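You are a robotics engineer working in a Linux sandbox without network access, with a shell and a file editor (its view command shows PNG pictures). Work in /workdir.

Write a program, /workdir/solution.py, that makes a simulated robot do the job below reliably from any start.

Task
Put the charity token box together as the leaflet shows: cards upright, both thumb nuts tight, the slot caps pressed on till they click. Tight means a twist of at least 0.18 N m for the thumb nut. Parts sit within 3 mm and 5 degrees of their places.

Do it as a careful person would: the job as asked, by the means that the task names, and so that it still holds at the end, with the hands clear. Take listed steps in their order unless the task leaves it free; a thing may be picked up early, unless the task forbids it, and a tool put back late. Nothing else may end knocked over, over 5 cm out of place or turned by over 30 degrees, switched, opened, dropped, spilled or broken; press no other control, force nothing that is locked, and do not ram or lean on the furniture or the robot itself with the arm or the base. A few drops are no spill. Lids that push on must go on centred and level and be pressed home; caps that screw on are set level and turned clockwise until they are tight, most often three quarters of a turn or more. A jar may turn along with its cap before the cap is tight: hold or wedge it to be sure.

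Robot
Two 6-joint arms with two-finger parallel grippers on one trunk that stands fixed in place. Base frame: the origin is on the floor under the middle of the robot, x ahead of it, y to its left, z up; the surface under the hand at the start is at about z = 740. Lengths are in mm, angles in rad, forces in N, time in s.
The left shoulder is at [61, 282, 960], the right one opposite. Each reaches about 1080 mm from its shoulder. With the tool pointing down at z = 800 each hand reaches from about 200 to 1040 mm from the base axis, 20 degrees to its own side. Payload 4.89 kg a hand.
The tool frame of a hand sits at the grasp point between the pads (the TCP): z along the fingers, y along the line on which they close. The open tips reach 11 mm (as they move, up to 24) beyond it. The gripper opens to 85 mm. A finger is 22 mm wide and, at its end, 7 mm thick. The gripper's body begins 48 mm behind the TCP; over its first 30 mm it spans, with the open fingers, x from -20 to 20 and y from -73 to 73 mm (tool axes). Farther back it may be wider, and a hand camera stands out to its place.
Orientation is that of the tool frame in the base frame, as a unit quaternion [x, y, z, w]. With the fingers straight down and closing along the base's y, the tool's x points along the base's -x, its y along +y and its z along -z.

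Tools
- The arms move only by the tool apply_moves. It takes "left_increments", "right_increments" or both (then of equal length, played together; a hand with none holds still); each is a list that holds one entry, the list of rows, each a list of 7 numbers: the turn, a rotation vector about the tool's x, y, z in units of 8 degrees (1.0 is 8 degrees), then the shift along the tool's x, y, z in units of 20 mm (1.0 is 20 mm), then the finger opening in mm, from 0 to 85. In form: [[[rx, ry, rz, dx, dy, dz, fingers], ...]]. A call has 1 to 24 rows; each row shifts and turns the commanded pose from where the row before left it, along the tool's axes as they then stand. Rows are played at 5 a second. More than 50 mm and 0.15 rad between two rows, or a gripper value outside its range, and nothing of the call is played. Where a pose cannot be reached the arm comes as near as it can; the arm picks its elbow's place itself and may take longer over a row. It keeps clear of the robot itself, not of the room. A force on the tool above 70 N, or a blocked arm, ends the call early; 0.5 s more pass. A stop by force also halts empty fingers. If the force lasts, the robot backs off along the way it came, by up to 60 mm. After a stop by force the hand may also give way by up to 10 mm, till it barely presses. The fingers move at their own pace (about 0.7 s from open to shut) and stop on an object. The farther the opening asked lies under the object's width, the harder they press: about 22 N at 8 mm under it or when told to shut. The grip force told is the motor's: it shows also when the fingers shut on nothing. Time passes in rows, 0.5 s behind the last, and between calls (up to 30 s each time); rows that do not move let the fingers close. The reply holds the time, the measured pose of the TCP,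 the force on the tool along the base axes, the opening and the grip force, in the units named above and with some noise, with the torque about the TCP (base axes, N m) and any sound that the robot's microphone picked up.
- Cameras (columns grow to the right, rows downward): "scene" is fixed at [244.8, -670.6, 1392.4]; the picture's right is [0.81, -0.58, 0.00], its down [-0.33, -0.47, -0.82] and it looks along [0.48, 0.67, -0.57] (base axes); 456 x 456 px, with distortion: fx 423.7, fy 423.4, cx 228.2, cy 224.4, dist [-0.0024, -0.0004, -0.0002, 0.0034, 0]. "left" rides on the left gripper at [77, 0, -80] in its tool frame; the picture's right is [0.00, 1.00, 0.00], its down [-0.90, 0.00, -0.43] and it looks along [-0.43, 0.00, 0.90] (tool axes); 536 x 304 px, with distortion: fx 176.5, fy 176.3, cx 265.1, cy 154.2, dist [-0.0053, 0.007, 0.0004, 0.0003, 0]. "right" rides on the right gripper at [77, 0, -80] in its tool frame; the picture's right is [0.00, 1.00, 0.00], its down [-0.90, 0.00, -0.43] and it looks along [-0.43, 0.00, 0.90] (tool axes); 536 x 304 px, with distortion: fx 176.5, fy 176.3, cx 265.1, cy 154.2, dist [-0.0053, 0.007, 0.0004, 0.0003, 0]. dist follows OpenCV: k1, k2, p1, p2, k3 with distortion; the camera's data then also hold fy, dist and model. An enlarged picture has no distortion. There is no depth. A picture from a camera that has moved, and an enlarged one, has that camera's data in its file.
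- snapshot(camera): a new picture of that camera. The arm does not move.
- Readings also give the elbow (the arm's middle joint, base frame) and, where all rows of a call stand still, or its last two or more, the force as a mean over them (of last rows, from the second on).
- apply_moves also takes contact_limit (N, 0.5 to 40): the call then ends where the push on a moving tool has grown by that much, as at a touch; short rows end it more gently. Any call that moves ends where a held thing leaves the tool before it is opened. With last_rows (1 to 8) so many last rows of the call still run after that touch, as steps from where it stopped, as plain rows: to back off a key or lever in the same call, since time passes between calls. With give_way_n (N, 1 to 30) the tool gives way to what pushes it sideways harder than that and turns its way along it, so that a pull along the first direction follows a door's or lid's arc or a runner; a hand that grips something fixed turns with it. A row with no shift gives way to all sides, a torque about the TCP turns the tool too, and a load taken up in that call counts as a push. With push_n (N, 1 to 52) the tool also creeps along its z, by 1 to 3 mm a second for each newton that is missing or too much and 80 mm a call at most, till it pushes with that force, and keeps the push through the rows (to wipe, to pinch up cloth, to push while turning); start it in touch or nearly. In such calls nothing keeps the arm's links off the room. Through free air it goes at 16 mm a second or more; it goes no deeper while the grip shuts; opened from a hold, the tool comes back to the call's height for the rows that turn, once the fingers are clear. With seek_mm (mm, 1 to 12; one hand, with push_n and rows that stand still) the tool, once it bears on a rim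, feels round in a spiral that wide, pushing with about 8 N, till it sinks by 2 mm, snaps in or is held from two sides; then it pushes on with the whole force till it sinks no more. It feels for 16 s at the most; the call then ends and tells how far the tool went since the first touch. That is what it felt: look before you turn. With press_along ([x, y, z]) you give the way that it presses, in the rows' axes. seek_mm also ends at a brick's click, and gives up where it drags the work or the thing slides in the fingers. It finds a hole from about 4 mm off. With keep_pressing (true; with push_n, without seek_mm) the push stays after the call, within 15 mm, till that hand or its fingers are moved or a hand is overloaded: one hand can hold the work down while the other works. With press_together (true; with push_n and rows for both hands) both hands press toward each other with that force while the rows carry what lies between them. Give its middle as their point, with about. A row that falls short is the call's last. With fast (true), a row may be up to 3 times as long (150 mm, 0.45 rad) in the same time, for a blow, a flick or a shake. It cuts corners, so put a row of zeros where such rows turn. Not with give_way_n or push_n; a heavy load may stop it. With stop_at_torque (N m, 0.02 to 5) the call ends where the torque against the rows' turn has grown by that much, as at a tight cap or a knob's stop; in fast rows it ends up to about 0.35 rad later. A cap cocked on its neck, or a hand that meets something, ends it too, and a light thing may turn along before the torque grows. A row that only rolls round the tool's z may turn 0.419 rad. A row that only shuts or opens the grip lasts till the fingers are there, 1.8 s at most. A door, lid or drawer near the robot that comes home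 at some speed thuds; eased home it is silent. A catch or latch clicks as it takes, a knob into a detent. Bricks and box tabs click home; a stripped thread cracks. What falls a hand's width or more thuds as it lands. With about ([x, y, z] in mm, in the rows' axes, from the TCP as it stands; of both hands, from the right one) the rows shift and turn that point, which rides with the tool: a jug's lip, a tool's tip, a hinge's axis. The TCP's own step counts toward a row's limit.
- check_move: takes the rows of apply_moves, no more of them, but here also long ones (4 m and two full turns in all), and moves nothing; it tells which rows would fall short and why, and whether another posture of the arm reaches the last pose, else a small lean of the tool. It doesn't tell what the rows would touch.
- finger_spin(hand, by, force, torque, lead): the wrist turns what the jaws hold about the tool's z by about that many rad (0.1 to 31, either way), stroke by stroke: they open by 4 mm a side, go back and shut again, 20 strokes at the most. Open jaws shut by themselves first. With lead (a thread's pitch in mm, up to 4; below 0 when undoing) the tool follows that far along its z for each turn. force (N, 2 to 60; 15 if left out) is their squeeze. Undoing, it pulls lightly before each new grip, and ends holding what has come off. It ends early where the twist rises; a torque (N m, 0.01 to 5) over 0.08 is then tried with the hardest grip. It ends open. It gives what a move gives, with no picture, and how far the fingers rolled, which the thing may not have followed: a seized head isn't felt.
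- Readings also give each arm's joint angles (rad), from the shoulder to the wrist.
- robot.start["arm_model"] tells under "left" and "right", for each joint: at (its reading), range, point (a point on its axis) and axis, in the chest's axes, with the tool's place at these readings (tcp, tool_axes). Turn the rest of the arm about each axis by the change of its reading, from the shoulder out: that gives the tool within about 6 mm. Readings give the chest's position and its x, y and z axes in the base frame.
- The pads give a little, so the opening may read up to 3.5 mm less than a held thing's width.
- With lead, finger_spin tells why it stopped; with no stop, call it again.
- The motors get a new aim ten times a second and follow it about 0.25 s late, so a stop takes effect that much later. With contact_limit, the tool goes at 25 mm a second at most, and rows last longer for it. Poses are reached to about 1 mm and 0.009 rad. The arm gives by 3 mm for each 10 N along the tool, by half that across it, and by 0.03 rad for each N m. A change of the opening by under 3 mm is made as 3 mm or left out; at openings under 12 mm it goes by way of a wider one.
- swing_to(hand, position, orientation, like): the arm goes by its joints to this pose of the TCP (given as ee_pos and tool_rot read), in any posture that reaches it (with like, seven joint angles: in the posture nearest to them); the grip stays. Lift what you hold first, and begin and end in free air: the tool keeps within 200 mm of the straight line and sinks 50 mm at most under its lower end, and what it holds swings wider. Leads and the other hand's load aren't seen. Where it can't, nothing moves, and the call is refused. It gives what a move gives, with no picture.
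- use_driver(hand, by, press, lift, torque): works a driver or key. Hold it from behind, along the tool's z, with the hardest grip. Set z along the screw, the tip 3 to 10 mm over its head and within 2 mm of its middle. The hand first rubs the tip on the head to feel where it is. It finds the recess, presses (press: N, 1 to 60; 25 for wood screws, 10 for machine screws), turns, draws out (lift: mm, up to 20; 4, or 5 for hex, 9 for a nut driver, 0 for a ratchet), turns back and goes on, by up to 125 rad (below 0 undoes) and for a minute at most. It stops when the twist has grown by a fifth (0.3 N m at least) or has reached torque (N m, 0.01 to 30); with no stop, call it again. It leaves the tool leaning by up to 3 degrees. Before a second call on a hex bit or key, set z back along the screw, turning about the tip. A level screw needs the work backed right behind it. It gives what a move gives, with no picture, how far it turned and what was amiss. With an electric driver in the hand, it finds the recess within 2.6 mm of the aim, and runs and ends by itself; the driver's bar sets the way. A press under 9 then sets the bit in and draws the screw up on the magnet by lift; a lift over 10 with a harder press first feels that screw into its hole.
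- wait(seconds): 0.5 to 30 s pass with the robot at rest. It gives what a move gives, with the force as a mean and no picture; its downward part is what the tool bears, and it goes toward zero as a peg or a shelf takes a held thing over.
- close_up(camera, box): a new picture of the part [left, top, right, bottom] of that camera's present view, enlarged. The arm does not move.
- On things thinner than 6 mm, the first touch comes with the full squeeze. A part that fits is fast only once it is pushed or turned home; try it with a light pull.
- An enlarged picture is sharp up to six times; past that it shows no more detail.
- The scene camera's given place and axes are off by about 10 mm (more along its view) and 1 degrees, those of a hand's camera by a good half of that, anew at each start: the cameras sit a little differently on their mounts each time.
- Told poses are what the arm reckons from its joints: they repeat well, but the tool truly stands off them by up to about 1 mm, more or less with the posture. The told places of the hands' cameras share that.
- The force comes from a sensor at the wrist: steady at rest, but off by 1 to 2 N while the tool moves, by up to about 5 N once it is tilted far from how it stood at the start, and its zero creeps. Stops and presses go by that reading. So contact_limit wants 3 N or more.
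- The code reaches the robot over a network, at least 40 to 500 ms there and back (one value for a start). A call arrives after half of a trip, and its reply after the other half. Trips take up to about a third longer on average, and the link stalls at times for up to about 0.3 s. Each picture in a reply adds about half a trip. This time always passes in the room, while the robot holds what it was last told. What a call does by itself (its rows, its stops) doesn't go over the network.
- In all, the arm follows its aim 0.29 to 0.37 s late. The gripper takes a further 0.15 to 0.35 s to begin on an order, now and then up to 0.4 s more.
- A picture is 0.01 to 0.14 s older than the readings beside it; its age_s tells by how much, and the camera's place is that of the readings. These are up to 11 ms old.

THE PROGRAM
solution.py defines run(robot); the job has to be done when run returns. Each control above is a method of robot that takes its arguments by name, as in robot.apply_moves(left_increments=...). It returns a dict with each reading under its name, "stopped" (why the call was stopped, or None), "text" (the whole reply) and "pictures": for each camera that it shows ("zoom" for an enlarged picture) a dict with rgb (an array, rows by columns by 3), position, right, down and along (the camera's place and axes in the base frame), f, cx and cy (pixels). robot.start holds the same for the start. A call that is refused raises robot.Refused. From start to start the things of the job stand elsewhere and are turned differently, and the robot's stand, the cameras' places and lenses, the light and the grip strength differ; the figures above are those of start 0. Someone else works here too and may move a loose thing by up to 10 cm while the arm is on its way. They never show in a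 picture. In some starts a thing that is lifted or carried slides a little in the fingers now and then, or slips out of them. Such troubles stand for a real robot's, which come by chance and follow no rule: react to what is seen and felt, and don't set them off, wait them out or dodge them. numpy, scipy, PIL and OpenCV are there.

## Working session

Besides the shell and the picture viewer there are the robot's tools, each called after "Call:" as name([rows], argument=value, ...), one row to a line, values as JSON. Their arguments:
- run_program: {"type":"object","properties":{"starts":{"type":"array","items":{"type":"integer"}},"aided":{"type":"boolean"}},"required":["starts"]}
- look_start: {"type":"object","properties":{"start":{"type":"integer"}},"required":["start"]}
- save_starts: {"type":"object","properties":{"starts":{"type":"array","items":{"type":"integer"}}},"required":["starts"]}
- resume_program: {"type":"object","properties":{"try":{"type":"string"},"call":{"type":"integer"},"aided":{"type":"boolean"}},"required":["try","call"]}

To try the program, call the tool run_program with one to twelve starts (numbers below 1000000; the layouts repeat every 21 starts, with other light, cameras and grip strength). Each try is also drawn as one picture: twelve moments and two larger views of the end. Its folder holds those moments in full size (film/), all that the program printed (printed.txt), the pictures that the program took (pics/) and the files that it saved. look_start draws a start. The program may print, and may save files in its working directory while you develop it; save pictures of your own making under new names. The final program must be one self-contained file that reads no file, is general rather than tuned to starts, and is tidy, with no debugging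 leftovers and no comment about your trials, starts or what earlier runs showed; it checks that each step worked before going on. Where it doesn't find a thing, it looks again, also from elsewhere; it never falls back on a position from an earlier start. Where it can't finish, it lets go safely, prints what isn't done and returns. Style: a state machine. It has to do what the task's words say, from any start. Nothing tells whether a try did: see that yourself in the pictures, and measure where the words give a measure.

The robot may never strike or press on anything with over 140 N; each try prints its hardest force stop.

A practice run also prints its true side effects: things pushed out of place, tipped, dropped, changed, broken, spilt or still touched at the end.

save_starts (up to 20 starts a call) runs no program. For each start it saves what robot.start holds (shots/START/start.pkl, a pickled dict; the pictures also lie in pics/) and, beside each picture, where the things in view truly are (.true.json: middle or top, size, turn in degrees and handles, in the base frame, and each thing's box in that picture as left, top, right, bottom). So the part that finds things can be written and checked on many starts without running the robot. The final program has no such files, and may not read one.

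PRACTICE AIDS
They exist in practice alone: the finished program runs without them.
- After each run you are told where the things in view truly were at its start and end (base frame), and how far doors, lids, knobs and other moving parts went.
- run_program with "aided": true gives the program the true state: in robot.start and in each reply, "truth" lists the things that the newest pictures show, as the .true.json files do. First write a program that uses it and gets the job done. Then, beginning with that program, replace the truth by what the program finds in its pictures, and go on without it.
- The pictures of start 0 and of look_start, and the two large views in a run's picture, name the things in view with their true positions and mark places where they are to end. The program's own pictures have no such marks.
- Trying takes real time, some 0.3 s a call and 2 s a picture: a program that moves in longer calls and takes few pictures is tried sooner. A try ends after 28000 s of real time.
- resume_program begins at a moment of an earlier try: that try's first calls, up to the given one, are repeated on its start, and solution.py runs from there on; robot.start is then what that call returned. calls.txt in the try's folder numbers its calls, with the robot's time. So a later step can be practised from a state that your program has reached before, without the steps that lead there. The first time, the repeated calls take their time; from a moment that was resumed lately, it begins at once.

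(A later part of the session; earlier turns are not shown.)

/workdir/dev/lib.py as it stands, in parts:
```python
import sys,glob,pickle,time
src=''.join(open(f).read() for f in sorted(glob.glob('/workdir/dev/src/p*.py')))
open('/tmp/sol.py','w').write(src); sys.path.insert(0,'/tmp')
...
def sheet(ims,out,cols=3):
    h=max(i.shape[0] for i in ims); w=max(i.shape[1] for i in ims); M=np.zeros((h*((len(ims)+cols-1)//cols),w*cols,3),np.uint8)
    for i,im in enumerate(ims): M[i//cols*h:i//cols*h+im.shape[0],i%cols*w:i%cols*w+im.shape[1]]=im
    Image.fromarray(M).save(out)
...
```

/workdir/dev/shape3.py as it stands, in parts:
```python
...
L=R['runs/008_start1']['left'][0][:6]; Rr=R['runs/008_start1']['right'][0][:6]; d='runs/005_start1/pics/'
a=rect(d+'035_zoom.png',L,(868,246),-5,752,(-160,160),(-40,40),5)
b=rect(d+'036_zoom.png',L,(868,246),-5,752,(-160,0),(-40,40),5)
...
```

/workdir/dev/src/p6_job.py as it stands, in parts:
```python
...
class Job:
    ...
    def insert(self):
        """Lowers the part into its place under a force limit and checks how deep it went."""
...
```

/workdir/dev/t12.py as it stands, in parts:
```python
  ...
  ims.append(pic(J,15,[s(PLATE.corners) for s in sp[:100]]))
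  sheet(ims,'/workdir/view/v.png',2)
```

Call:
run_program(starts=[20,1000,1011,1022,1033,1044,1055,1066,1077,1088,1099,1110])

```text
start 20: the program ran to its end; ended at 862 s after 340 calls; force stops 0; side effects: none; picture: runs/025_start20/film.png
truly, at the start (base frame, mm): token tube middle [632.0, 250.0, 791.0], turned -101.0 degrees; token tube middle [694.0, 601.0, 791.0], turned -121.0 degrees; token tube middle [912.0, 635.0, 791.0], turned -3.0 degrees; top plate middle [770.0, 461.0, 746.0], turned 15.0 degrees; blue cause card middle [871.0, -4.0, 770.0], turned -4.0 degrees; yellow cause card middle [868.0, -46.0, 770.0], turned -4.0 degrees; red cause card middle [874.0, 38.0, 770.0], turned -4.0 degrees; thumb nut middle [657.0, 168.0, 748.0], turned 39.0 degrees; thumb nut middle [947.0, 198.0, 748.0], turned 153.0 degrees; blue slot cap middle [740.0, 12.0, 749.0], turned -168.0 degrees; yellow slot cap middle [761.0, -175.0, 749.0], turned -21.0 degrees; red slot cap middle [965.0, 50.0, 749.0], turned 141.0 degrees; token box base middle [780.0, 240.0, 809.0], turned -83.0 degrees
truly, at the end (base frame, mm): token tube middle [805.0, 174.0, 809.0], turned -139.0 degrees; token tube middle [797.0, 242.0, 809.0], turned 157.0 degrees; token tube middle [789.0, 310.0, 809.0], turned -85.0 degrees; top plate middle [797.0, 242.0, 862.0], turned -83.0 degrees; blue cause card middle [728.0, 303.0, 783.0], turned -83.0 degrees; yellow cause card middle [736.0, 235.0, 783.0], turned -84.0 degrees; red cause card middle [744.0, 167.0, 783.0], turned 97.0 degrees; thumb nut middle [782.0, 376.0, 876.0], turned 39.0 degrees; thumb nut middle [813.0, 108.0, 876.0], turned 161.0 degrees; blue slot cap middle [789.0, 309.0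, 872.0], turned -83.0 degrees; yellow slot cap middle [797.0, 242.0, 872.0], turned 95.0 degrees; red slot cap middle [805.0, 174.0, 872.0], turned -82.0 degrees
The token box is put together.

start 1000: the program ran to its end; ended at 1021 s after 397 calls; force stops 0; side effects: none; picture: runs/025_start1000/film.png
truly, at the start (base frame, mm): token tube middle [630.0, 208.0, 791.0], turned -56.0 degrees; token tube middle [621.0, 369.0, 791.0], turned -124.0 degrees; token tube middle [731.0, 466.0, 791.0], turned 146.0 degrees; top plate middle [838.0, 337.0, 746.0], turned -7.0 degrees; blue cause card middle [890.0, -172.0, 770.0], turned 6.0 degrees; yellow cause card middle [895.0, -214.0, 770.0], turned 6.0 degrees; red cause card middle [885.0, -130.0, 770.0], turned 6.0 degrees; thumb nut middle [635.0, -145.0, 748.0], turned -144.0 degrees; thumb nut middle [950.0, -64.0, 748.0], turned 122.0 degrees; blue slot cap middle [659.0, -56.0, 749.0], turned 37.0 degrees; yellow slot cap middle [779.0, -351.0, 749.0], turned -178.0 degrees; red slot cap middle [863.0, -299.0, 749.0], turned -52.0 degrees; card rack middle [890.0, -172.0, 748.0], turned -84.0 degrees; token box base middle [775.0, 86.0, 809.0], turned -89.0 degrees
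truly, at the end (base frame, mm): token tube middle [793.0, 87.0, 809.0], turned -104.0 degrees; token tube middle [794.0, 19.0, 809.0], turned 180.0 degrees; token tube middle [793.0, 155.0, 809.0], turned 74.0 degrees; top plate middle [794.0, 86.0, 862.0], turned -89.0 degrees; blue cause card middle [731.0, 153.0, 783.0], turned -90.0 degrees; yellow cause card middle [732.0, 86.0, 783.0], turned 91.0 degrees; red cause card middle [732.0, 17.0, 783.0], turned 91.0 degrees; thumb nut middle [792.0, 221.0, 876.0], turned -126.0 degrees; thumb nut middle [795.0, -49.0, 876.0], turned 99.0 degrees; blue slot cap middle [793.0, 154.0, 872.0], turned 91.0 degrees; yellow slot cap middle [794.0, 86.0, 872.0], turned -89.0 degrees; red slot cap middle [795.0, 18.0, 872.0], turned -89.0 degrees
The token box is put together.

start 1011: the program ran to its end; ended at 924 s after 347 calls; force stops 0; side effects: none; picture: runs/025_start1011/film.png
truly, at the start (base frame, mm): token tube middle [790.0, 352.0, 791.0], turned 73.0 degrees; token tube middle [931.0, 276.0, 791.0], turned 36.0 degrees; token tube middle [761.0, 257.0, 791.0], turned -92.0 degrees; top plate middle [803.0, 171.0, 746.0], turned 0.0 degrees; blue cause card middle [846.0, -315.0, 770.0], turned -35.0 degrees; yellow cause card middle [822.0, -350.0, 770.0], turned -35.0 degrees; red cause card middle [870.0, -281.0, 770.0], turned -35.0 degrees; thumb nut middle [640.0, -390.0, 748.0], turned -16.0 degrees; thumb nut middle [700.0, -215.0, 748.0], turned -179.0 degrees; blue slot cap middle [954.0, -113.0, 749.0], turned 103.0 degrees; yellow slot cap middle [696.0, -130.0, 749.0], turned 78.0 degrees; red slot cap middle [721.0, -346.0, 749.0], turned -177.0 degrees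; card rack middle [846.0, -315.0, 748.0], turned -125.0 degrees; token box base middle [826.0, -34.0, 809.0], turned -92.0 degrees
truly, at the end (base frame, mm): token tube middle [843.0, -35.0, 809.0], turned -2.0 degrees; token tube middle [846.0, 33.0, 809.0], turned -31.0 degrees; token tube middle [841.0, -103.0, 809.0], turned -129.0 degrees; top plate middle [843.0, -35.0, 862.0], turned -92.0 degrees; blue cause card middle [784.0, 36.0, 783.0], turned -92.0 degrees; yellow cause card middle [782.0, -33.0, 783.0], turned 87.0 degrees; red cause card middle [779.0, -100.0, 783.0], turned 89.0 degrees; thumb nut middle [838.0, -170.0, 876.0], turned -13.0 degrees; thumb nut middle [849.0, 100.0, 876.0], turned 180.0 degrees; blue slot cap middle [846.0, 33.0, 872.0], turned 87.0 degrees; yellow slot cap middle [843.0, -35.0, 872.0], turned 88.0 degrees; red slot cap middle [840.0, -103.0, 872.0], turned -92.0 degrees
The token box is put together.

start 1022: the program ran to its end; ended at 858 s after 332 calls; force stops 0; side effects: none; picture: runs/025_start1022/film.png
truly, at the start (base frame, mm): token tube middle [992.0, 467.0, 791.0], turned -61.0 degrees; token tube middle [791.0, 498.0, 791.0], turned -115.0 degrees; token tube middle [749.0, 413.0, 791.0], turned -111.0 degrees; top plate middle [884.0, 277.0, 746.0], turned -15.0 degrees; blue cause card middle [830.0, -193.0, 770.0], turned -10.0 degrees; yellow cause card middle [823.0, -234.0, 770.0], turned -10.0 degrees; red cause card middle [838.0, -151.0, 770.0], turned -10.0 degrees; thumb nut middle [730.0, -260.0, 748.0], turned 178.0 degrees; thumb nut middle [912.0, 84.0, 748.0], turned -2.0 degrees; blue slot cap middle [703.0, -319.0, 749.0], turned -104.0 degrees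; yellow slot cap middle [919.0, -112.0, 749.0], turned -174.0 degrees; red slot cap middle [648.0, -29.0, 749.0], turned 59.0 degrees; card rack middle [830.0, -193.0, 748.0], turned -100.0 degrees; token box base middle [794.0, 54.0, 809.0], turned -96.0 degrees
truly, at the end (base frame, mm): token tube middle [819.0, 120.0, 809.0], turned -131.0 degrees; token tube middle [812.0, 53.0, 809.0], turned 168.0 degrees; token tube middle [804.0, -16.0, 809.0], turned -179.0 degrees; top plate middle [812.0, 51.0, 862.0], turned -97.0 degrees; blue cause card middle [758.0, 126.0, 783.0], turned -96.0 degrees; yellow cause card middle [751.0, 59.0, 783.0], turned 84.0 degrees; red cause card middle [743.0, -9.0, 783.0], turned 84.0 degrees; thumb nut middle [797.0, -83.0, 876.0], turned 123.0 degrees; thumb nut middle [827.0, 186.0, 876.0], turned -16.0 degrees; blue slot cap middle [820.0, 119.0, 872.0], turned -95.0 degrees; yellow slot cap middle [812.0, 51.0, 872.0], turned -96.0 degrees; red slot cap middle [804.0, -16.0, 872.0], turned 84.0 degrees
The token box is put together.

start 1033: the program ran to its end; ended at 822 s after 313 calls; force stops 0; side effects: none; picture: runs/025_start1033/film.png
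truly, at the start (base frame, mm): token tube middle [648.0, 85.0, 791.0], turned -109.0 degrees; token tube middle [689.0, 266.0, 791.0], turned -135.0 degrees; token tube middle [797.0, 236.0, 791.0], turned -161.0 degrees; top plate middle [918.0, 73.0, 746.0], turned -81.0 degrees; blue cause card middle [912.0, -317.0, 770.0], turned -7.0 degrees; yellow cause card middle [907.0, -359.0, 770.0], turned -7.0 degrees; red cause card middle [917.0, -275.0, 770.0], turned -7.0 degrees; thumb nut middle [911.0, -476.0, 748.0], turned -30.0 degrees; thumb nut middle [668.0, -41.0, 748.0], turned -98.0 degrees; blue slot cap middle [815.0, -324.0, 749.0], turned -75.0 degrees; yellow slot cap middle [655.0, -358.0, 749.0], turned -92.0 degrees; red slot cap middle [821.0, -431.0, 749.0], turned 7.0 degrees; token box base middle [790.0, -33.0, 809.0], turned -89.0 degrees
truly, at the end (base frame, mm): token tube middle [809.0, -101.0, 809.0], turned -92.0 degrees; token tube middle [809.0, -33.0, 809.0], turned 161.0 degrees; token tube middle [807.0, 35.0, 809.0], turned 142.0 degrees; top plate middle [808.0, -33.0, 862.0], turned -89.0 degrees; blue cause card middle [745.0, 35.0, 783.0], turned -89.0 degrees; yellow cause card middle [746.0, -33.0, 783.0], turned 91.0 degrees; red cause card middle [747.0, -101.0, 783.0], turned 90.0 degrees; thumb nut middle [810.0, -168.0, 876.0], turned -21.0 degrees; thumb nut middle [806.0, 102.0, 876.0], turned -105.0 degrees; blue slot cap middle [807.0, 35.0, 872.0], turned -89.0 degrees; yellow slot cap middle [808.0, -33.0, 872.0], turned -89.0 degrees; red slot cap middle [809.0, -101.0, 872.0], turned 91.0 degrees
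The token box is put together.

start 1044: the program ran to its end; ended at 734 s after 311 calls; force stops 0; side effects: none; picture: runs/025_start1044/film.png
truly, at the start (base frame, mm): token tube middle [1056.0, 397.0, 791.0], turned 20.0 degrees; token tube middle [835.0, 309.0, 791.0], turned 82.0 degrees; token tube middle [870.0, 399.0, 791.0], turned 31.0 degrees; top plate middle [886.0, 205.0, 746.0], turned 1.0 degrees; blue cause card middle [918.0, -288.0, 770.0], turned 3.0 degrees; yellow cause card middle [920.0, -330.0, 770.0], turned 3.0 degrees; red cause card middle [915.0, -246.0, 770.0], turned 3.0 degrees; thumb nut middle [746.0, -182.0, 748.0], turned 106.0 degrees; thumb nut middle [710.0, -235.0, 748.0], turned 60.0 degrees; blue slot cap middle [764.0, -449.0, 749.0], turned -41.0 degrees; yellow slot cap middle [834.0, -235.0, 749.0], turned -19.0 degrees; red slot cap middle [760.0, 15.0, 749.0], turned -42.0 degrees; card rack middle [918.0, -288.0, 748.0], turned -87.0 degrees; token box base middle [885.0, -28.0, 809.0], turned -95.0 degrees
truly, at the end (base frame, mm): token tube middle [1056.0, 397.0, 791.0], turned 20.0 degrees; token tube middle [897.0, -98.0, 809.0], turned 83.0 degrees; token tube middle [888.0, -4.0, 794.0], turned 38.0 degrees; top plate middle [885.0, 196.0, 746.0], turned -3.0 degrees; blue cause card middle [843.0, 43.0, 783.0], turned -95.0 degrees; yellow cause card middle [842.0, -24.0, 783.0], turned 85.0 degrees; red cause card middle [836.0, -92.0, 783.0], turned 85.0 degrees; thumb nut middle [746.0, -182.0, 748.0], turned 106.0 degrees; thumb nut middle [710.0, -235.0, 748.0], turned 60.0 degrees; blue slot cap middle [764.0, -449.0, 749.0], turned -41.0 degrees; yellow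 slot cap middle [834.0, -235.0, 749.0], turned -19.0 degrees; red slot cap middle [760.0, 15.0, 749.0], turned -42.0 degrees
Can't go on: a part of the box is nowhere to be seen
Not done: the tube behind the yellow card is not in its place; the tube behind the blue card is not in its place; the top plate is not in its place; the left thumb nut is not in its place; the right thumb nut is not in its place; the blue cap is not in its place; the yellow cap is not in its place; the red cap is not in its place.

start 1055: the program ran to its end; ended at 1860 s after 536 calls; force stops 0; side effects: none; picture: runs/025_start1055/film.png
truly, at the start (base frame, mm): token tube middle [696.0, 596.0, 791.0], turned 10.0 degrees; token tube middle [956.0, 370.0, 791.0], turned -82.0 degrees; token tube middle [942.0, 530.0, 791.0], turned 179.0 degrees; top plate middle [688.0, 341.0, 746.0], turned 91.0 degrees; blue cause card middle [859.0, -71.0, 770.0], turned 2.0 degrees; yellow cause card middle [861.0, -113.0, 770.0], turned 2.0 degrees; red cause card middle [858.0, -29.0, 770.0], turned 2.0 degrees; thumb nut middle [767.0, -5.0, 748.0], turned 154.0 degrees; thumb nut middle [961.0, 302.0, 748.0], turned 128.0 degrees; blue slot cap middle [780.0, -239.0, 749.0], turned -34.0 degrees; yellow slot cap middle [1039.0, -167.0, 749.0], turned 121.0 degrees; red slot cap middle [981.0, 102.0, 749.0], turned -35.0 degrees
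truly, at the end (base frame, mm): token tube middle [855.0, 143.0, 809.0], turned -55.0 degrees; token tube middle [843.0, 277.0, 809.0], turned -143.0 degrees; token tube middle [848.0, 210.0, 809.0], turned 105.0 degrees; top plate middle [849.0, 210.0, 862.0], turned -85.0 degrees; blue cause card middle [782.0, 272.0, 783.0], turned -85.0 degrees; yellow cause card middle [787.0, 204.0, 783.0], turned -86.0 degrees; red cause card middle [794.0, 136.0, 783.0], turned 95.0 degrees; thumb nut middle [837.0, 344.0, 876.0], turned 128.0 degrees; thumb nut middle [861.0, 75.0, 876.0], turned 78.0 degrees; blue slot cap middle [843.0, 278.0, 872.0], turned -85.0 degrees; yellow slot cap middle [849.0, 210.0, 872.0], turned 95.0 degrees; red slot cap middle [855.0, 142.0, 872.0], turned -85.0 degrees
The token box is put together.

start 1066: the program ran to its end; ended at 1919 s after 505 calls; force stops 0; side effects: none; picture: runs/025_start1066/film.png
truly, at the start (base frame, mm): token tube middle [646.0, 159.0, 791.0], turned -60.0 degrees; token tube middle [690.0, 372.0, 791.0], turned 133.0 degrees; token tube middle [738.0, 289.0, 791.0], turned 93.0 degrees; top plate middle [952.0, 154.0, 746.0], turned 100.0 degrees; blue cause card middle [828.0, -223.0, 770.0], turned 9.0 degrees; yellow cause card middle [835.0, -264.0, 770.0], turned 9.0 degrees; red cause card middle [821.0, -181.0, 770.0], turned 9.0 degrees; thumb nut middle [682.0, -330.0, 748.0], turned 72.0 degrees; thumb nut middle [685.0, -165.0, 748.0], turned 69.0 degrees; blue slot cap middle [750.0, -324.0, 749.0], turned -77.0 degrees; yellow slot cap middle [671.0, -461.0, 749.0], turned 174.0 degrees; red slot cap middle [1005.0, -289.0, 749.0], turned -119.0 degrees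; card rack middle [828.0, -223.0, 748.0], turned -81.0 degrees; token box base middle [786.0, 11.0, 809.0], turned -87.0 degrees
truly, at the end (base frame, mm): token tube middle [805.0, -57.0, 809.0], turned -94.0 degrees; token tube middle [803.0, 12.0, 809.0], turned 65.0 degrees; token tube middle [800.0, 79.0, 809.0], turned 26.0 degrees; top plate middle [803.0, 12.0, 862.0], turned -87.0 degrees; blue cause card middle [738.0, 77.0, 783.0], turned -89.0 degrees; yellow cause card middle [741.0, 8.0, 783.0], turned 92.0 degrees; red cause card middle [744.0, -60.0, 783.0], turned -87.0 degrees; thumb nut middle [797.0, 147.0, 876.0], turned 46.0 degrees; thumb nut middle [809.0, -123.0, 876.0], turned -122.0 degrees; blue slot cap middle [800.0, 80.0, 872.0], turned -86.0 degrees; yellow slot cap middle [803.0, 12.0, 872.0], turned -90.0 degrees; red slot cap middle [806.0, -55.0, 872.0], turned -87.0 degrees
The token box is put together.

start 1077: the program ran to its end; ended at 1165 s after 443 calls; force stops 0; side effects: none; picture: runs/025_start1077/film.png
truly, at the start (base frame, mm): token tube middle [610.0, 330.0, 791.0], turned -162.0 degrees; token tube middle [805.0, 309.0, 791.0], turned -92.0 degrees; token tube middle [713.0, 407.0, 791.0], turned -134.0 degrees; top plate middle [943.0, 140.0, 746.0], turned -77.0 degrees; blue cause card middle [863.0, -187.0, 770.0], turned -1.0 degrees; yellow cause card middle [863.0, -229.0, 770.0], turned -1.0 degrees; red cause card middle [864.0, -145.0, 770.0], turned -1.0 degrees; thumb nut middle [642.0, -274.0, 748.0], turned -180.0 degrees; thumb nut middle [925.0, -61.0, 748.0], turned -14.0 degrees; blue slot cap middle [715.0, -236.0, 749.0], turned -46.0 degrees; yellow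 slot cap middle [709.0, -331.0, 749.0], turned 19.0 degrees; red slot cap middle [850.0, -357.0, 749.0], turned -27.0 degrees; token box base middle [793.0, 44.0, 809.0], turned -92.0 degrees
truly, at the end (base frame, mm): token tube middle [808.0, -24.0, 809.0], turned 150.0 degrees; token tube middle [813.0, 113.0, 809.0], turned -143.0 degrees; token tube middle [811.0, 44.0, 809.0], turned 149.0 degrees; top plate middle [811.0, 44.0, 862.0], turned -92.0 degrees; blue cause card middle [750.0, 113.0, 783.0], turned -92.0 degrees; yellow cause card middle [748.0, 46.0, 783.0], turned -92.0 degrees; red cause card middle [747.0, -22.0, 783.0], turned 88.0 degrees; thumb nut middle [815.0, 179.0, 876.0], turned -160.0 degrees; thumb nut middle [807.0, -91.0, 876.0], turned -75.0 degrees; blue slot cap middle [813.0, 112.0, 872.0], turned -91.0 degrees; yellow slot cap middle [811.0, 44.0, 872.0], turned 88.0 degrees; red slot cap middle [808.0, -24.0, 872.0], turned 88.0 degrees
The token box is put together.

start 1088: the program ran to its end; ended at 1151 s after 423 calls; force stops 0; side effects: none; picture: runs/025_start1088/film.png
truly, at the start (base frame, mm): token tube middle [709.0, 101.0, 791.0], turned -28.0 degrees; token tube middle [922.0, 332.0, 791.0], turned -144.0 degrees; token tube middle [1093.0, 248.0, 791.0], turned -61.0 degrees; top plate middle [845.0, 223.0, 746.0], turned -5.0 degrees; blue cause card middle [780.0, -281.0, 770.0], turned 2.0 degrees; yellow cause card middle [781.0, -323.0, 770.0], turned 2.0 degrees; red cause card middle [778.0, -239.0, 770.0], turned 2.0 degrees; thumb nut middle [641.0, -334.0, 748.0], turned 54.0 degrees; thumb nut middle [972.0, 23.0, 748.0], turned -77.0 degrees; blue slot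 cap middle [688.0, -120.0, 749.0], turned 180.0 degrees; yellow slot cap middle [872.0, -243.0, 749.0], turned -139.0 degrees; red slot cap middle [987.0, -168.0, 749.0], turned 98.0 degrees; card rack middle [780.0, -281.0, 748.0], turned -88.0 degrees; token box base middle [826.0, 18.0, 809.0], turned -95.0 degrees
truly, at the end (base frame, mm): token tube middle [839.0, -51.0, 809.0], turned -45.0 degrees; token tube middle [844.0, 17.0, 809.0], turned 155.0 degrees; token tube middle [850.0, 85.0, 809.0], turned -121.0 degrees; top plate middle [844.0, 16.0, 862.0], turned -94.0 degrees; blue cause card middle [788.0, 90.0, 783.0], turned -94.0 degrees; yellow cause card middle [783.0, 21.0, 783.0], turned 86.0 degrees; red cause card middle [776.0, -46.0, 783.0], turned 86.0 degrees; thumb nut middle [855.0, 151.0, 876.0], turned 75.0 degrees; thumb nut middle [833.0, -118.0, 876.0], turned 109.0 degrees; blue slot cap middle [849.0, 84.0, 872.0], turned -95.0 degrees; yellow slot cap middle [844.0, 16.0, 872.0], turned -95.0 degrees; red slot cap middle [839.0, -51.0, 872.0], turned 87.0 degrees
The token box is put together.

start 1099: the program ran to its end; ended at 968 s after 370 calls; force stops 0; side effects: none; picture: runs/025_start1099/film.png
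truly, at the start (base frame, mm): token tube middle [710.0, 25.0, 791.0], turned 98.0 degrees; token tube middle [1045.0, 290.0, 791.0], turned -101.0 degrees; token tube middle [814.0, 390.0, 791.0], turned 150.0 degrees; top plate middle [843.0, 192.0, 746.0], turned -1.0 degrees; blue cause card middle [825.0, -302.0, 770.0], turned -26.0 degrees; yellow cause card middle [807.0, -339.0, 770.0], turned -26.0 degrees; red cause card middle [843.0, -264.0, 770.0], turned -26.0 degrees; thumb nut middle [695.0, -126.0, 748.0], turned -28.0 degrees; thumb nut middle [933.0, -175.0, 748.0], turned 82.0 degrees; blue slot cap middle [696.0, -509.0, 749.0], turned -124.0 degrees; yellow slot cap middle [900.0, -528.0, 749.0], turned -18.0 degrees; red slot cap middle [1012.0, -38.0, 749.0], turned 40.0 degrees; card rack middle [825.0, -302.0, 748.0], turned -116.0 degrees; token box base middle [836.0, -60.0, 809.0], turned -96.0 degrees
truly, at the end (base frame, mm): token tube middle [845.0, -129.0, 809.0], turned 109.0 degrees; token tube middle [861.0, 7.0, 809.0], turned -156.0 degrees; token tube middle [852.0, -62.0, 809.0], turned 80.0 degrees; top plate middle [853.0, -61.0, 862.0], turned -96.0 degrees; blue cause card middle [799.0, 13.0, 783.0], turned 83.0 degrees; yellow cause card middle [791.0, -55.0, 783.0], turned 83.0 degrees; red cause card middle [784.0, -123.0, 783.0], turned 84.0 degrees; thumb nut middle [868.0, 73.0, 876.0], turned -38.0 degrees; thumb nut middle [839.0, -196.0, 876.0], turned -37.0 degrees; blue slot cap middle [860.0, 7.0, 872.0], turned -97.0 degrees; yellow slot cap middle [853.0, -61.0, 872.0], turned 84.0 degrees; red slot cap middle [846.0, -129.0, 872.0], turned 84.0 degrees
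The token box is put together.

start 1110: the program ran to its end; ended at 941 s after 344 calls; force stops 0; side effects: none; picture: runs/025_start1110/film.png
truly, at the start (base frame, mm): token tube middle [778.0, 434.0, 791.0], turned 62.0 degrees; token tube middle [1000.0, -50.0, 791.0], turned -29.0 degrees; token tube middle [1019.0, 243.0, 791.0], turned -83.0 degrees; top plate middle [797.0, 219.0, 746.0], turned 10.0 degrees; blue cause card middle [790.0, -255.0, 770.0], turned 6.0 degrees; yellow cause card middle [795.0, -297.0, 770.0], turned 6.0 degrees; red cause card middle [786.0, -213.0, 770.0], turned 6.0 degrees; thumb nut middle [708.0, -102.0, 748.0], turned -31.0 degrees; thumb nut middle [1005.0, -178.0, 748.0], turned 53.0 degrees; blue slot cap middle [806.0, -446.0, 749.0], turned 116.0 degrees; yellow slot cap middle [920.0, -307.0, 749.0], turned 54.0 degrees; red slot cap middle [685.0, -25.0, 749.0], turned 154.0 degrees; card rack middle [790.0, -255.0, 748.0], turned -84.0 degrees; token box base middle [821.0, -27.0, 809.0], turned -89.0 degrees
truly, at the end (base frame, mm): token tube middle [839.0, -96.0, 809.0], turned 18.0 degrees; token tube middle [839.0, 41.0, 809.0], turned -83.0 degrees; token tube middle [839.0, -27.0, 809.0], turned -129.0 degrees; top plate middle [839.0, -28.0, 862.0], turned -90.0 degrees; blue cause card middle [777.0, 39.0, 783.0], turned -89.0 degrees; yellow cause card middle [778.0, -27.0, 783.0], turned 91.0 degrees; red cause card middle [778.0, -96.0, 783.0], turned -89.0 degrees; thumb nut middle [838.0, 107.0, 876.0], turned -52.0 degrees; thumb nut middle [840.0, -163.0, 876.0], turned 19.0 degrees; blue slot cap middle [839.0, 40.0, 872.0], turned 91.0 degrees; yellow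 slot cap middle [839.0, -28.0, 872.0], turned 90.0 degrees; red slot cap middle [839.0, -96.0, 872.0], turned 91.0 degrees
The token box is put together.
```

```bash
cd /workdir; cp solution.py dev/final_v5.py; ls runs/025_start1044 runs/025_start1044/film; head -3 runs/025_start1044/calls.txt | cut -c1-300; grep -n -i "left the tool\|thud\|stopp" runs/025_start1044/calls.txt | cut -c1-200 | tail -12; ls runs/025_start1044/pics | wc -l; for d in runs/025*; do echo $d $(grep -c "left the tool" $d/calls.txt); done
```

```text
runs/025_start1044:
calls.txt
film
film.png
pics
printed.txt
solution.py

runs/025_start1044/film:
00_0s.png
01_28s.png
02_56s.png
03_98s.png
04_137s.png
05_175s.png
06_222s.png
07_283s.png
08_358s.png
09_494s.png
10_617s.png
11_734s.png
1 3.1 s apply_moves
2 6.0 s apply_moves
3 6.5 s close_up
250
runs/025_start1000 0
runs/025_start1011 0
runs/025_start1022 0
runs/025_start1033 0
runs/025_start1044 0
runs/025_start1055 0
runs/025_start1066 0
runs/025_start1077 0
runs/025_start1088 0
runs/025_start1099 0
runs/025_start1110 0
runs/025_start20 0
```

View /workdir/runs/025_start1044/film.png

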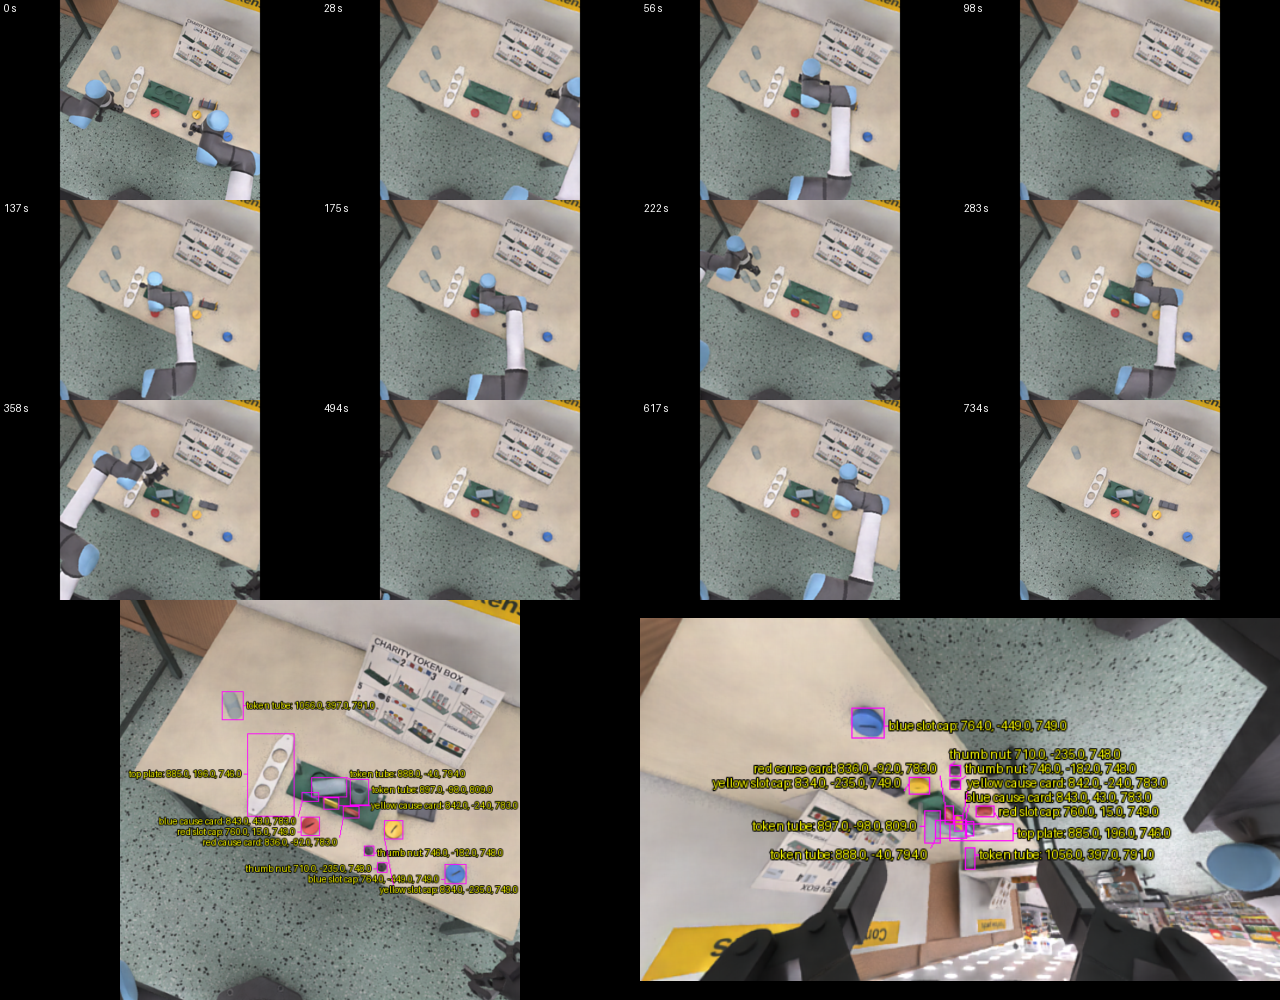

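```bash
cd /workdir; sed -n 135,185p runs/025_start1044/calls.txt | tr '\n' ';'; ls runs/025_start1044/pics/*.png | sed 's/.*\///; s/_zoom.png//' | tr '\n' ' '; cat runs/025_start1044/pics/$(ls runs/025_start1044/pics | grep json | sed -n 60p)
```

```text
135 284.9 s apply_moves;136 285.4 s close_up;137 290.8 s apply_moves;138 295.3 s apply_moves;139 295.8 s close_up;140 296.5 s close_up;141 299.0 s apply_moves;142 299.4 s close_up;143 300.9 s apply_moves;144 303.9 s apply_moves;145 305.7 s apply_moves;146 311.8 s apply_moves;147 313.5 s apply_moves;148 314.0 s close_up;149 314.6 s close_up;150 316.8 s apply_moves;151 318.6 s apply_moves;152 320.4 s apply_moves;153 331.2 s apply_moves;154 333.1 s apply_moves;155 335.0 s apply_moves;156 337.2 s apply_moves;157 337.6 s close_up;158 341.5 s apply_moves;159 342.0 s close_up;160 346.3 s apply_moves;161 346.7 s close_up;162 351.2 s apply_moves;163 351.6 s close_up;164 358.3 s apply_moves;165 360.0 s apply_moves;166 360.5 s close_up;167 365.5 s apply_moves;168 365.9 s close_up;169 370.9 s apply_moves;170 371.4 s close_up;171 377.7 s apply_moves;172 380.0 s apply_moves;173 380.5 s close_up;174 384.8 s apply_moves;175 385.2 s close_up;176 389.6 s apply_moves;177 390.0 s close_up;178 396.4 s apply_moves;179 398.7 s apply_moves;180 399.2 s close_up;181 404.1 s apply_moves;182 404.6 s close_up;183 409.6 s apply_moves;184 410.1 s close_up;185 417.2 s apply_moves;000_left.png 000_right.png 000_scene.png 004 006 009 011 015 018 020 023 026 028 031 033 036 038 041 044 046 049 052 054 057 061 064 065 067 074 075 083 086 087 089 095 096 105 107 108 111 117 118 126 130 131 133 139 148 149 151 157 158 166 169 170 173 179 180 190 192 194 196 200 202 204 208 210 212 216 218 220 224 226 228 230 232 235 237 240 242 244 246 249 251 253 256 259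 261 266 269 271 274 276 278 280 284 286 288 290 292 294 297 300 302 304 310 312 314 317 319 321 323 327 329 331 333 335 337 339 343 345 347 352 355 357 {"position": [888.5, 56.5, 1130.9], "right": [0.6941, -0.704, 0.1499], "down": [-0.6978, -0.607, 0.3805], "along": [-0.1769, -0.3687, -0.9126], "f": 275.4, "cx": 263.7, "cy": 241.7, "age_s": 0.082}
```

```bash
cd /workdir; cat > dev/pm.py <<'E'
# pm.py run n n n: montage of a run's own pictures
import sys; sys.path.insert(0,'/workdir/dev')
from lib import *
ims=[]
for n in sys.argv[2:]:
    im=np.ascontiguousarray(cv2.imread(f'/workdir/runs/{sys.argv[1]}/pics/{int(n):03d}_zoom.png')[...,::-1]); cv2.putText(im,n,(3,15),0,.5,(255,0,0),1); ims.append(im)
sheet(ims,'/workdir/view/v.png',3)
E
python3 dev/pm.py 025_start1044 173 179 180 190 192 194 196 200 202; cat dev/lib.py; cat dev/x5.py | head -60; head -3 dev/x[1-8].py | cut -c1-150
```

```text
import sys,glob,pickle,time
src=''.join(open(f).read() for f in sorted(glob.glob('/workdir/dev/src/p*.py')))
open('/tmp/sol.py','w').write(src); sys.path.insert(0,'/tmp')
from sol import *
import sol
from PIL import Image
np.set_printoptions(precision=2,suppress=True,linewidth=170)
class FA:
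    def __init__(s,side): s.side=side; s.mount=Pose()
    def read(s,n): return s.op
def mkview(arm,v):
    if v['pic']['rgb'].ndim<3: v['pic']['rgb']=cv2.imdecode(v['pic']['rgb'],1)
    arm.pose=Pose(v['pos'],Rotation.from_quat(v['rot']).as_matrix()); arm.op=v['opening']; w=View(arm,v['pic']); w.tag=v.get('tag'); return w
def load(f):
    D=pickle.load(open(f,'rb')); arms={s:FA(s) for s in('left','right')}
    return D,arms,[mkview(arms[v['side']],v) for v in D['views']]
def draw(view,items,k=1):
    im=cv2.resize(np.uint8(view.rgb),None,fx=k,fy=k,interpolation=cv2.INTER_CUBIC)
    im[cv2.resize(view.free,None,fx=k,fy=k)<.5]//=2
    for shape,colour,pose in items:
        for c in shape.contours:
            pts,n,_=view.trace(c,pose)
            if not len(pts): continue
            px=view.project(pose(pts)); e,g=view.edges(px,n,c.tint or COLOURS[colour][1],3)
            sp=np.hypot(.5,.2*view.scale(pose(pts)))
            for p,q,gg,s in zip(px,e,g,sp):
                cv2.circle(im,tuple(np.int32(np.round(((p+.5)*k-.5)*16))),12,(0,255,0) if gg and np.linalg.norm(p-q)<2.5*s else (255,0,255),-1,cv2.LINE_AA,4)
    return im
def sheet(ims,out,cols=3):
    h=max(i.shape[0] for i in ims); w=max(i.shape[1] for i in ims); M=np.zeros((h*((len(ims)+cols-1)//cols),w*cols,3),np.uint8)
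    for i,im in enumerate(ims): M[i//cols*h:i//cols*h+im.shape[0],i%cols*w:i%cols*w+im.shape[1]]=im
    Image.fromarray(M).save(out)
def drops(pattern='runs/018_*'):
    """(run, state, views, wide view, truth) for each dropped part that stayed on the table"""
    out=[]
    for d in sorted(glob.glob('/workdir/'+pattern)):
        D,arms,views=load(d+'/data.pkl')
        for s,(p,R) in D['mounts'].items(): arms[s].mount=Pose(p,R)
        G={}
        for k,v in enumerate(D['views']):
            if isinstance(v['state'],tuple): G.setdefault(v['state'][1],[]).append(k)
        for i,ks in G.items():
            st=D['views'][ks[0]]['state']; t=st[4]
            T=[q for q in D['views'][ks[-1]]['truth'] if q['name']==t['name']]
            if 735<t['centre'][2]<860 and T:
                t2=min(T,key=lambda q:np.linalg.norm(np.subtract(q['centre'],t['centre'])))
                out.append(dict(run=d[-11:],shape=st[2],colour=st[3],t=t2,drift=np.linalg.norm(np.subtract(t2['centre'],t['centre'])),views=[views[k] for k in ks[:4]],wide=views[ks[0]-1],survey=views[:8],truth=D['views'][ks[-1]]['truth']))
    return out
def run(robot):
    x=X(robot); x.r.start['pictures']={'left':dict(f=176.5,cx=265.1,cy=154.2,rgb=np.zeros((304,536,3)))}; x.r.start['pictures']['right']=x.r.start['pictures']['left']
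    B=np.array([790.5,-33.3,757.5]); by=-89.4; RB=rz(np.radians(by))
    at=lambda a,b,z: B+RB@[a,b,z]
    home={'left':[550,420,1000],'right':[550,-420,1000]}
    def fine(h,p,R,**k):
        x.go(h,p,R,**k); x.go(h,p,R,**k)
    def grip(h,op):
        x.open[h]=op; r=x.call('apply_moves',**{h+'_increments':[[[0,0,0,0,0,0,op]]]}); print('grip',r[h+'_opening'],r[h+'_grip_force'],r[h+'_force'],x.extra(r))
    def tr(n):
        x.snap('scene'); print('TRUTH',[(t['name'],(RB.T@(np.array(t['centre'])-B)).round(1).tolist(),t['yaw'],t['tilt'],{k:v for k,v in t.items() if k not in('name','centre','yaw','tilt','size','foot_top_z')}) for t in x.truth if n in t['name'] or 'base' in t['name']])
    def show(h,r): print('SPIN',r['time_s'],r[h+'_ee_pos'],r[h+'_tool_rot'],r[h+'_opening'],r[h+'_force'],r[h+'_torque'],x.extra(r),[k for k in r if not k.startswith(('left','right','chest'))])
    for h,c,sx in(('right',[911,-476,748],135),('left',[668,-41,748],-135)):
        R=tool(0); c=np.array(c)
        x.go(h,[c[0],c[1],930],R,op=50); fine(h,[c[0],c[1],810],R); x.zoom(h,c,30); x.go(h,[c[0],c[1],769],R,contact_limit=6); grip(h,15)
        x.go(h,[c[0],c[1],950],R); p=at(sx,18,121.5+29)
        x.go(h,p+[0,0,42],R); fine(h,p+[0,0,12],R); x.snap(h); x.zoom(h,p-[0,0,20],30)
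        x.go(h,p-[0,0,10],R,step=2,contact_limit=5,v=True); tr('nut')
        for i in range(4):
            r=x.call('finger_spin',hand=h,by=25,force=15,torque=0.25,lead=1.0); show(h,r); tr('nut')
            if 'twist' in x.extra(r) and i>0: break
        x.open[h]=45; x.go(h,p+[0,0,40]); x.zoom(h,p-[0,0,20],30); x.go(h,home[h],tool())
    h='right'
    for c,yaw,sx in(([821,-431,749],7,68),([655,-358,749],-92,0)):
        R=tool(yaw); c=np.array(c)
        x.go(h,[c[0],c[1],930],R,op=80); fine(h,[c[0],c[1],810],R); x.zoom(h,c,45); x.go(h,[c[0],c[1],768],R,contact_limit=6); grip(h,45)
        x.go(h,[c[0],c[1],940],R); p=at(sx,18,110.5+28); R=tool(by)
        x.go(h,p+[0,0,42],R); fine(h,p+[0,0,12],R); x.snap(h); x.zoom(h,p-[0,0,20],45)
        x.go(h,p-[0,0,15],R,step=2,contact_limit=6,v=True); tr('cap')
        x.go(h,p-[0,0,25],R,step=2,contact_limit=30,v=True); tr('cap')
        grip(h,70); x.go(h,p+[0,0,40]); x.zoom(h,p-[0,0,20],45); tr('cap')
==> dev/x1.py <==
def run(robot):
    x=X(robot); T=x.truth
    get=lambda n:[t for t in T if n in t['name']]

==> dev/x2.py <==
def run(robot):
    x=X(robot); T=x.truth
    get=lambda n:[t for t in T if n in t['name']]

==> dev/x3.py <==
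def run(robot):
    x=X(robot); T=x.truth
    get=lambda n:[t for t in T if n in t['name']]

==> dev/x4.py <==
def run(robot):
    x=X(robot); T=x.truth
    get=lambda n:[t for t in T if n in t['name']]

==> dev/x5.py <==
def run(robot):
    x=X(robot); x.r.start['pictures']={'left':dict(f=176.5,cx=265.1,cy=154.2,rgb=np.zeros((304,536,3)))}; x.r.start['pictures']['right']=x.r.start['pi
    B=np.array([790.5,-33.3,757.5]); by=-89.4; RB=rz(np.radians(by))

==> dev/x6.py <==
def run(robot):
    x=X(robot); x.r.start['pictures']={'left':dict(f=176.5,cx=265.1,cy=154.2,rgb=np.zeros((304,536,3)))}; x.r.start['pictures']['right']=x.r.start['pi
    B=np.array([790.5,-33.3,757.5]); by=-89.4; RB=rz(np.radians(by))

==> dev/x7.py <==

# ---- experiment: drop things and look at them
def _exp(self):

==> dev/x8.py <==

# dev: force a lean on the nuts
_costs = Planner.costs
```

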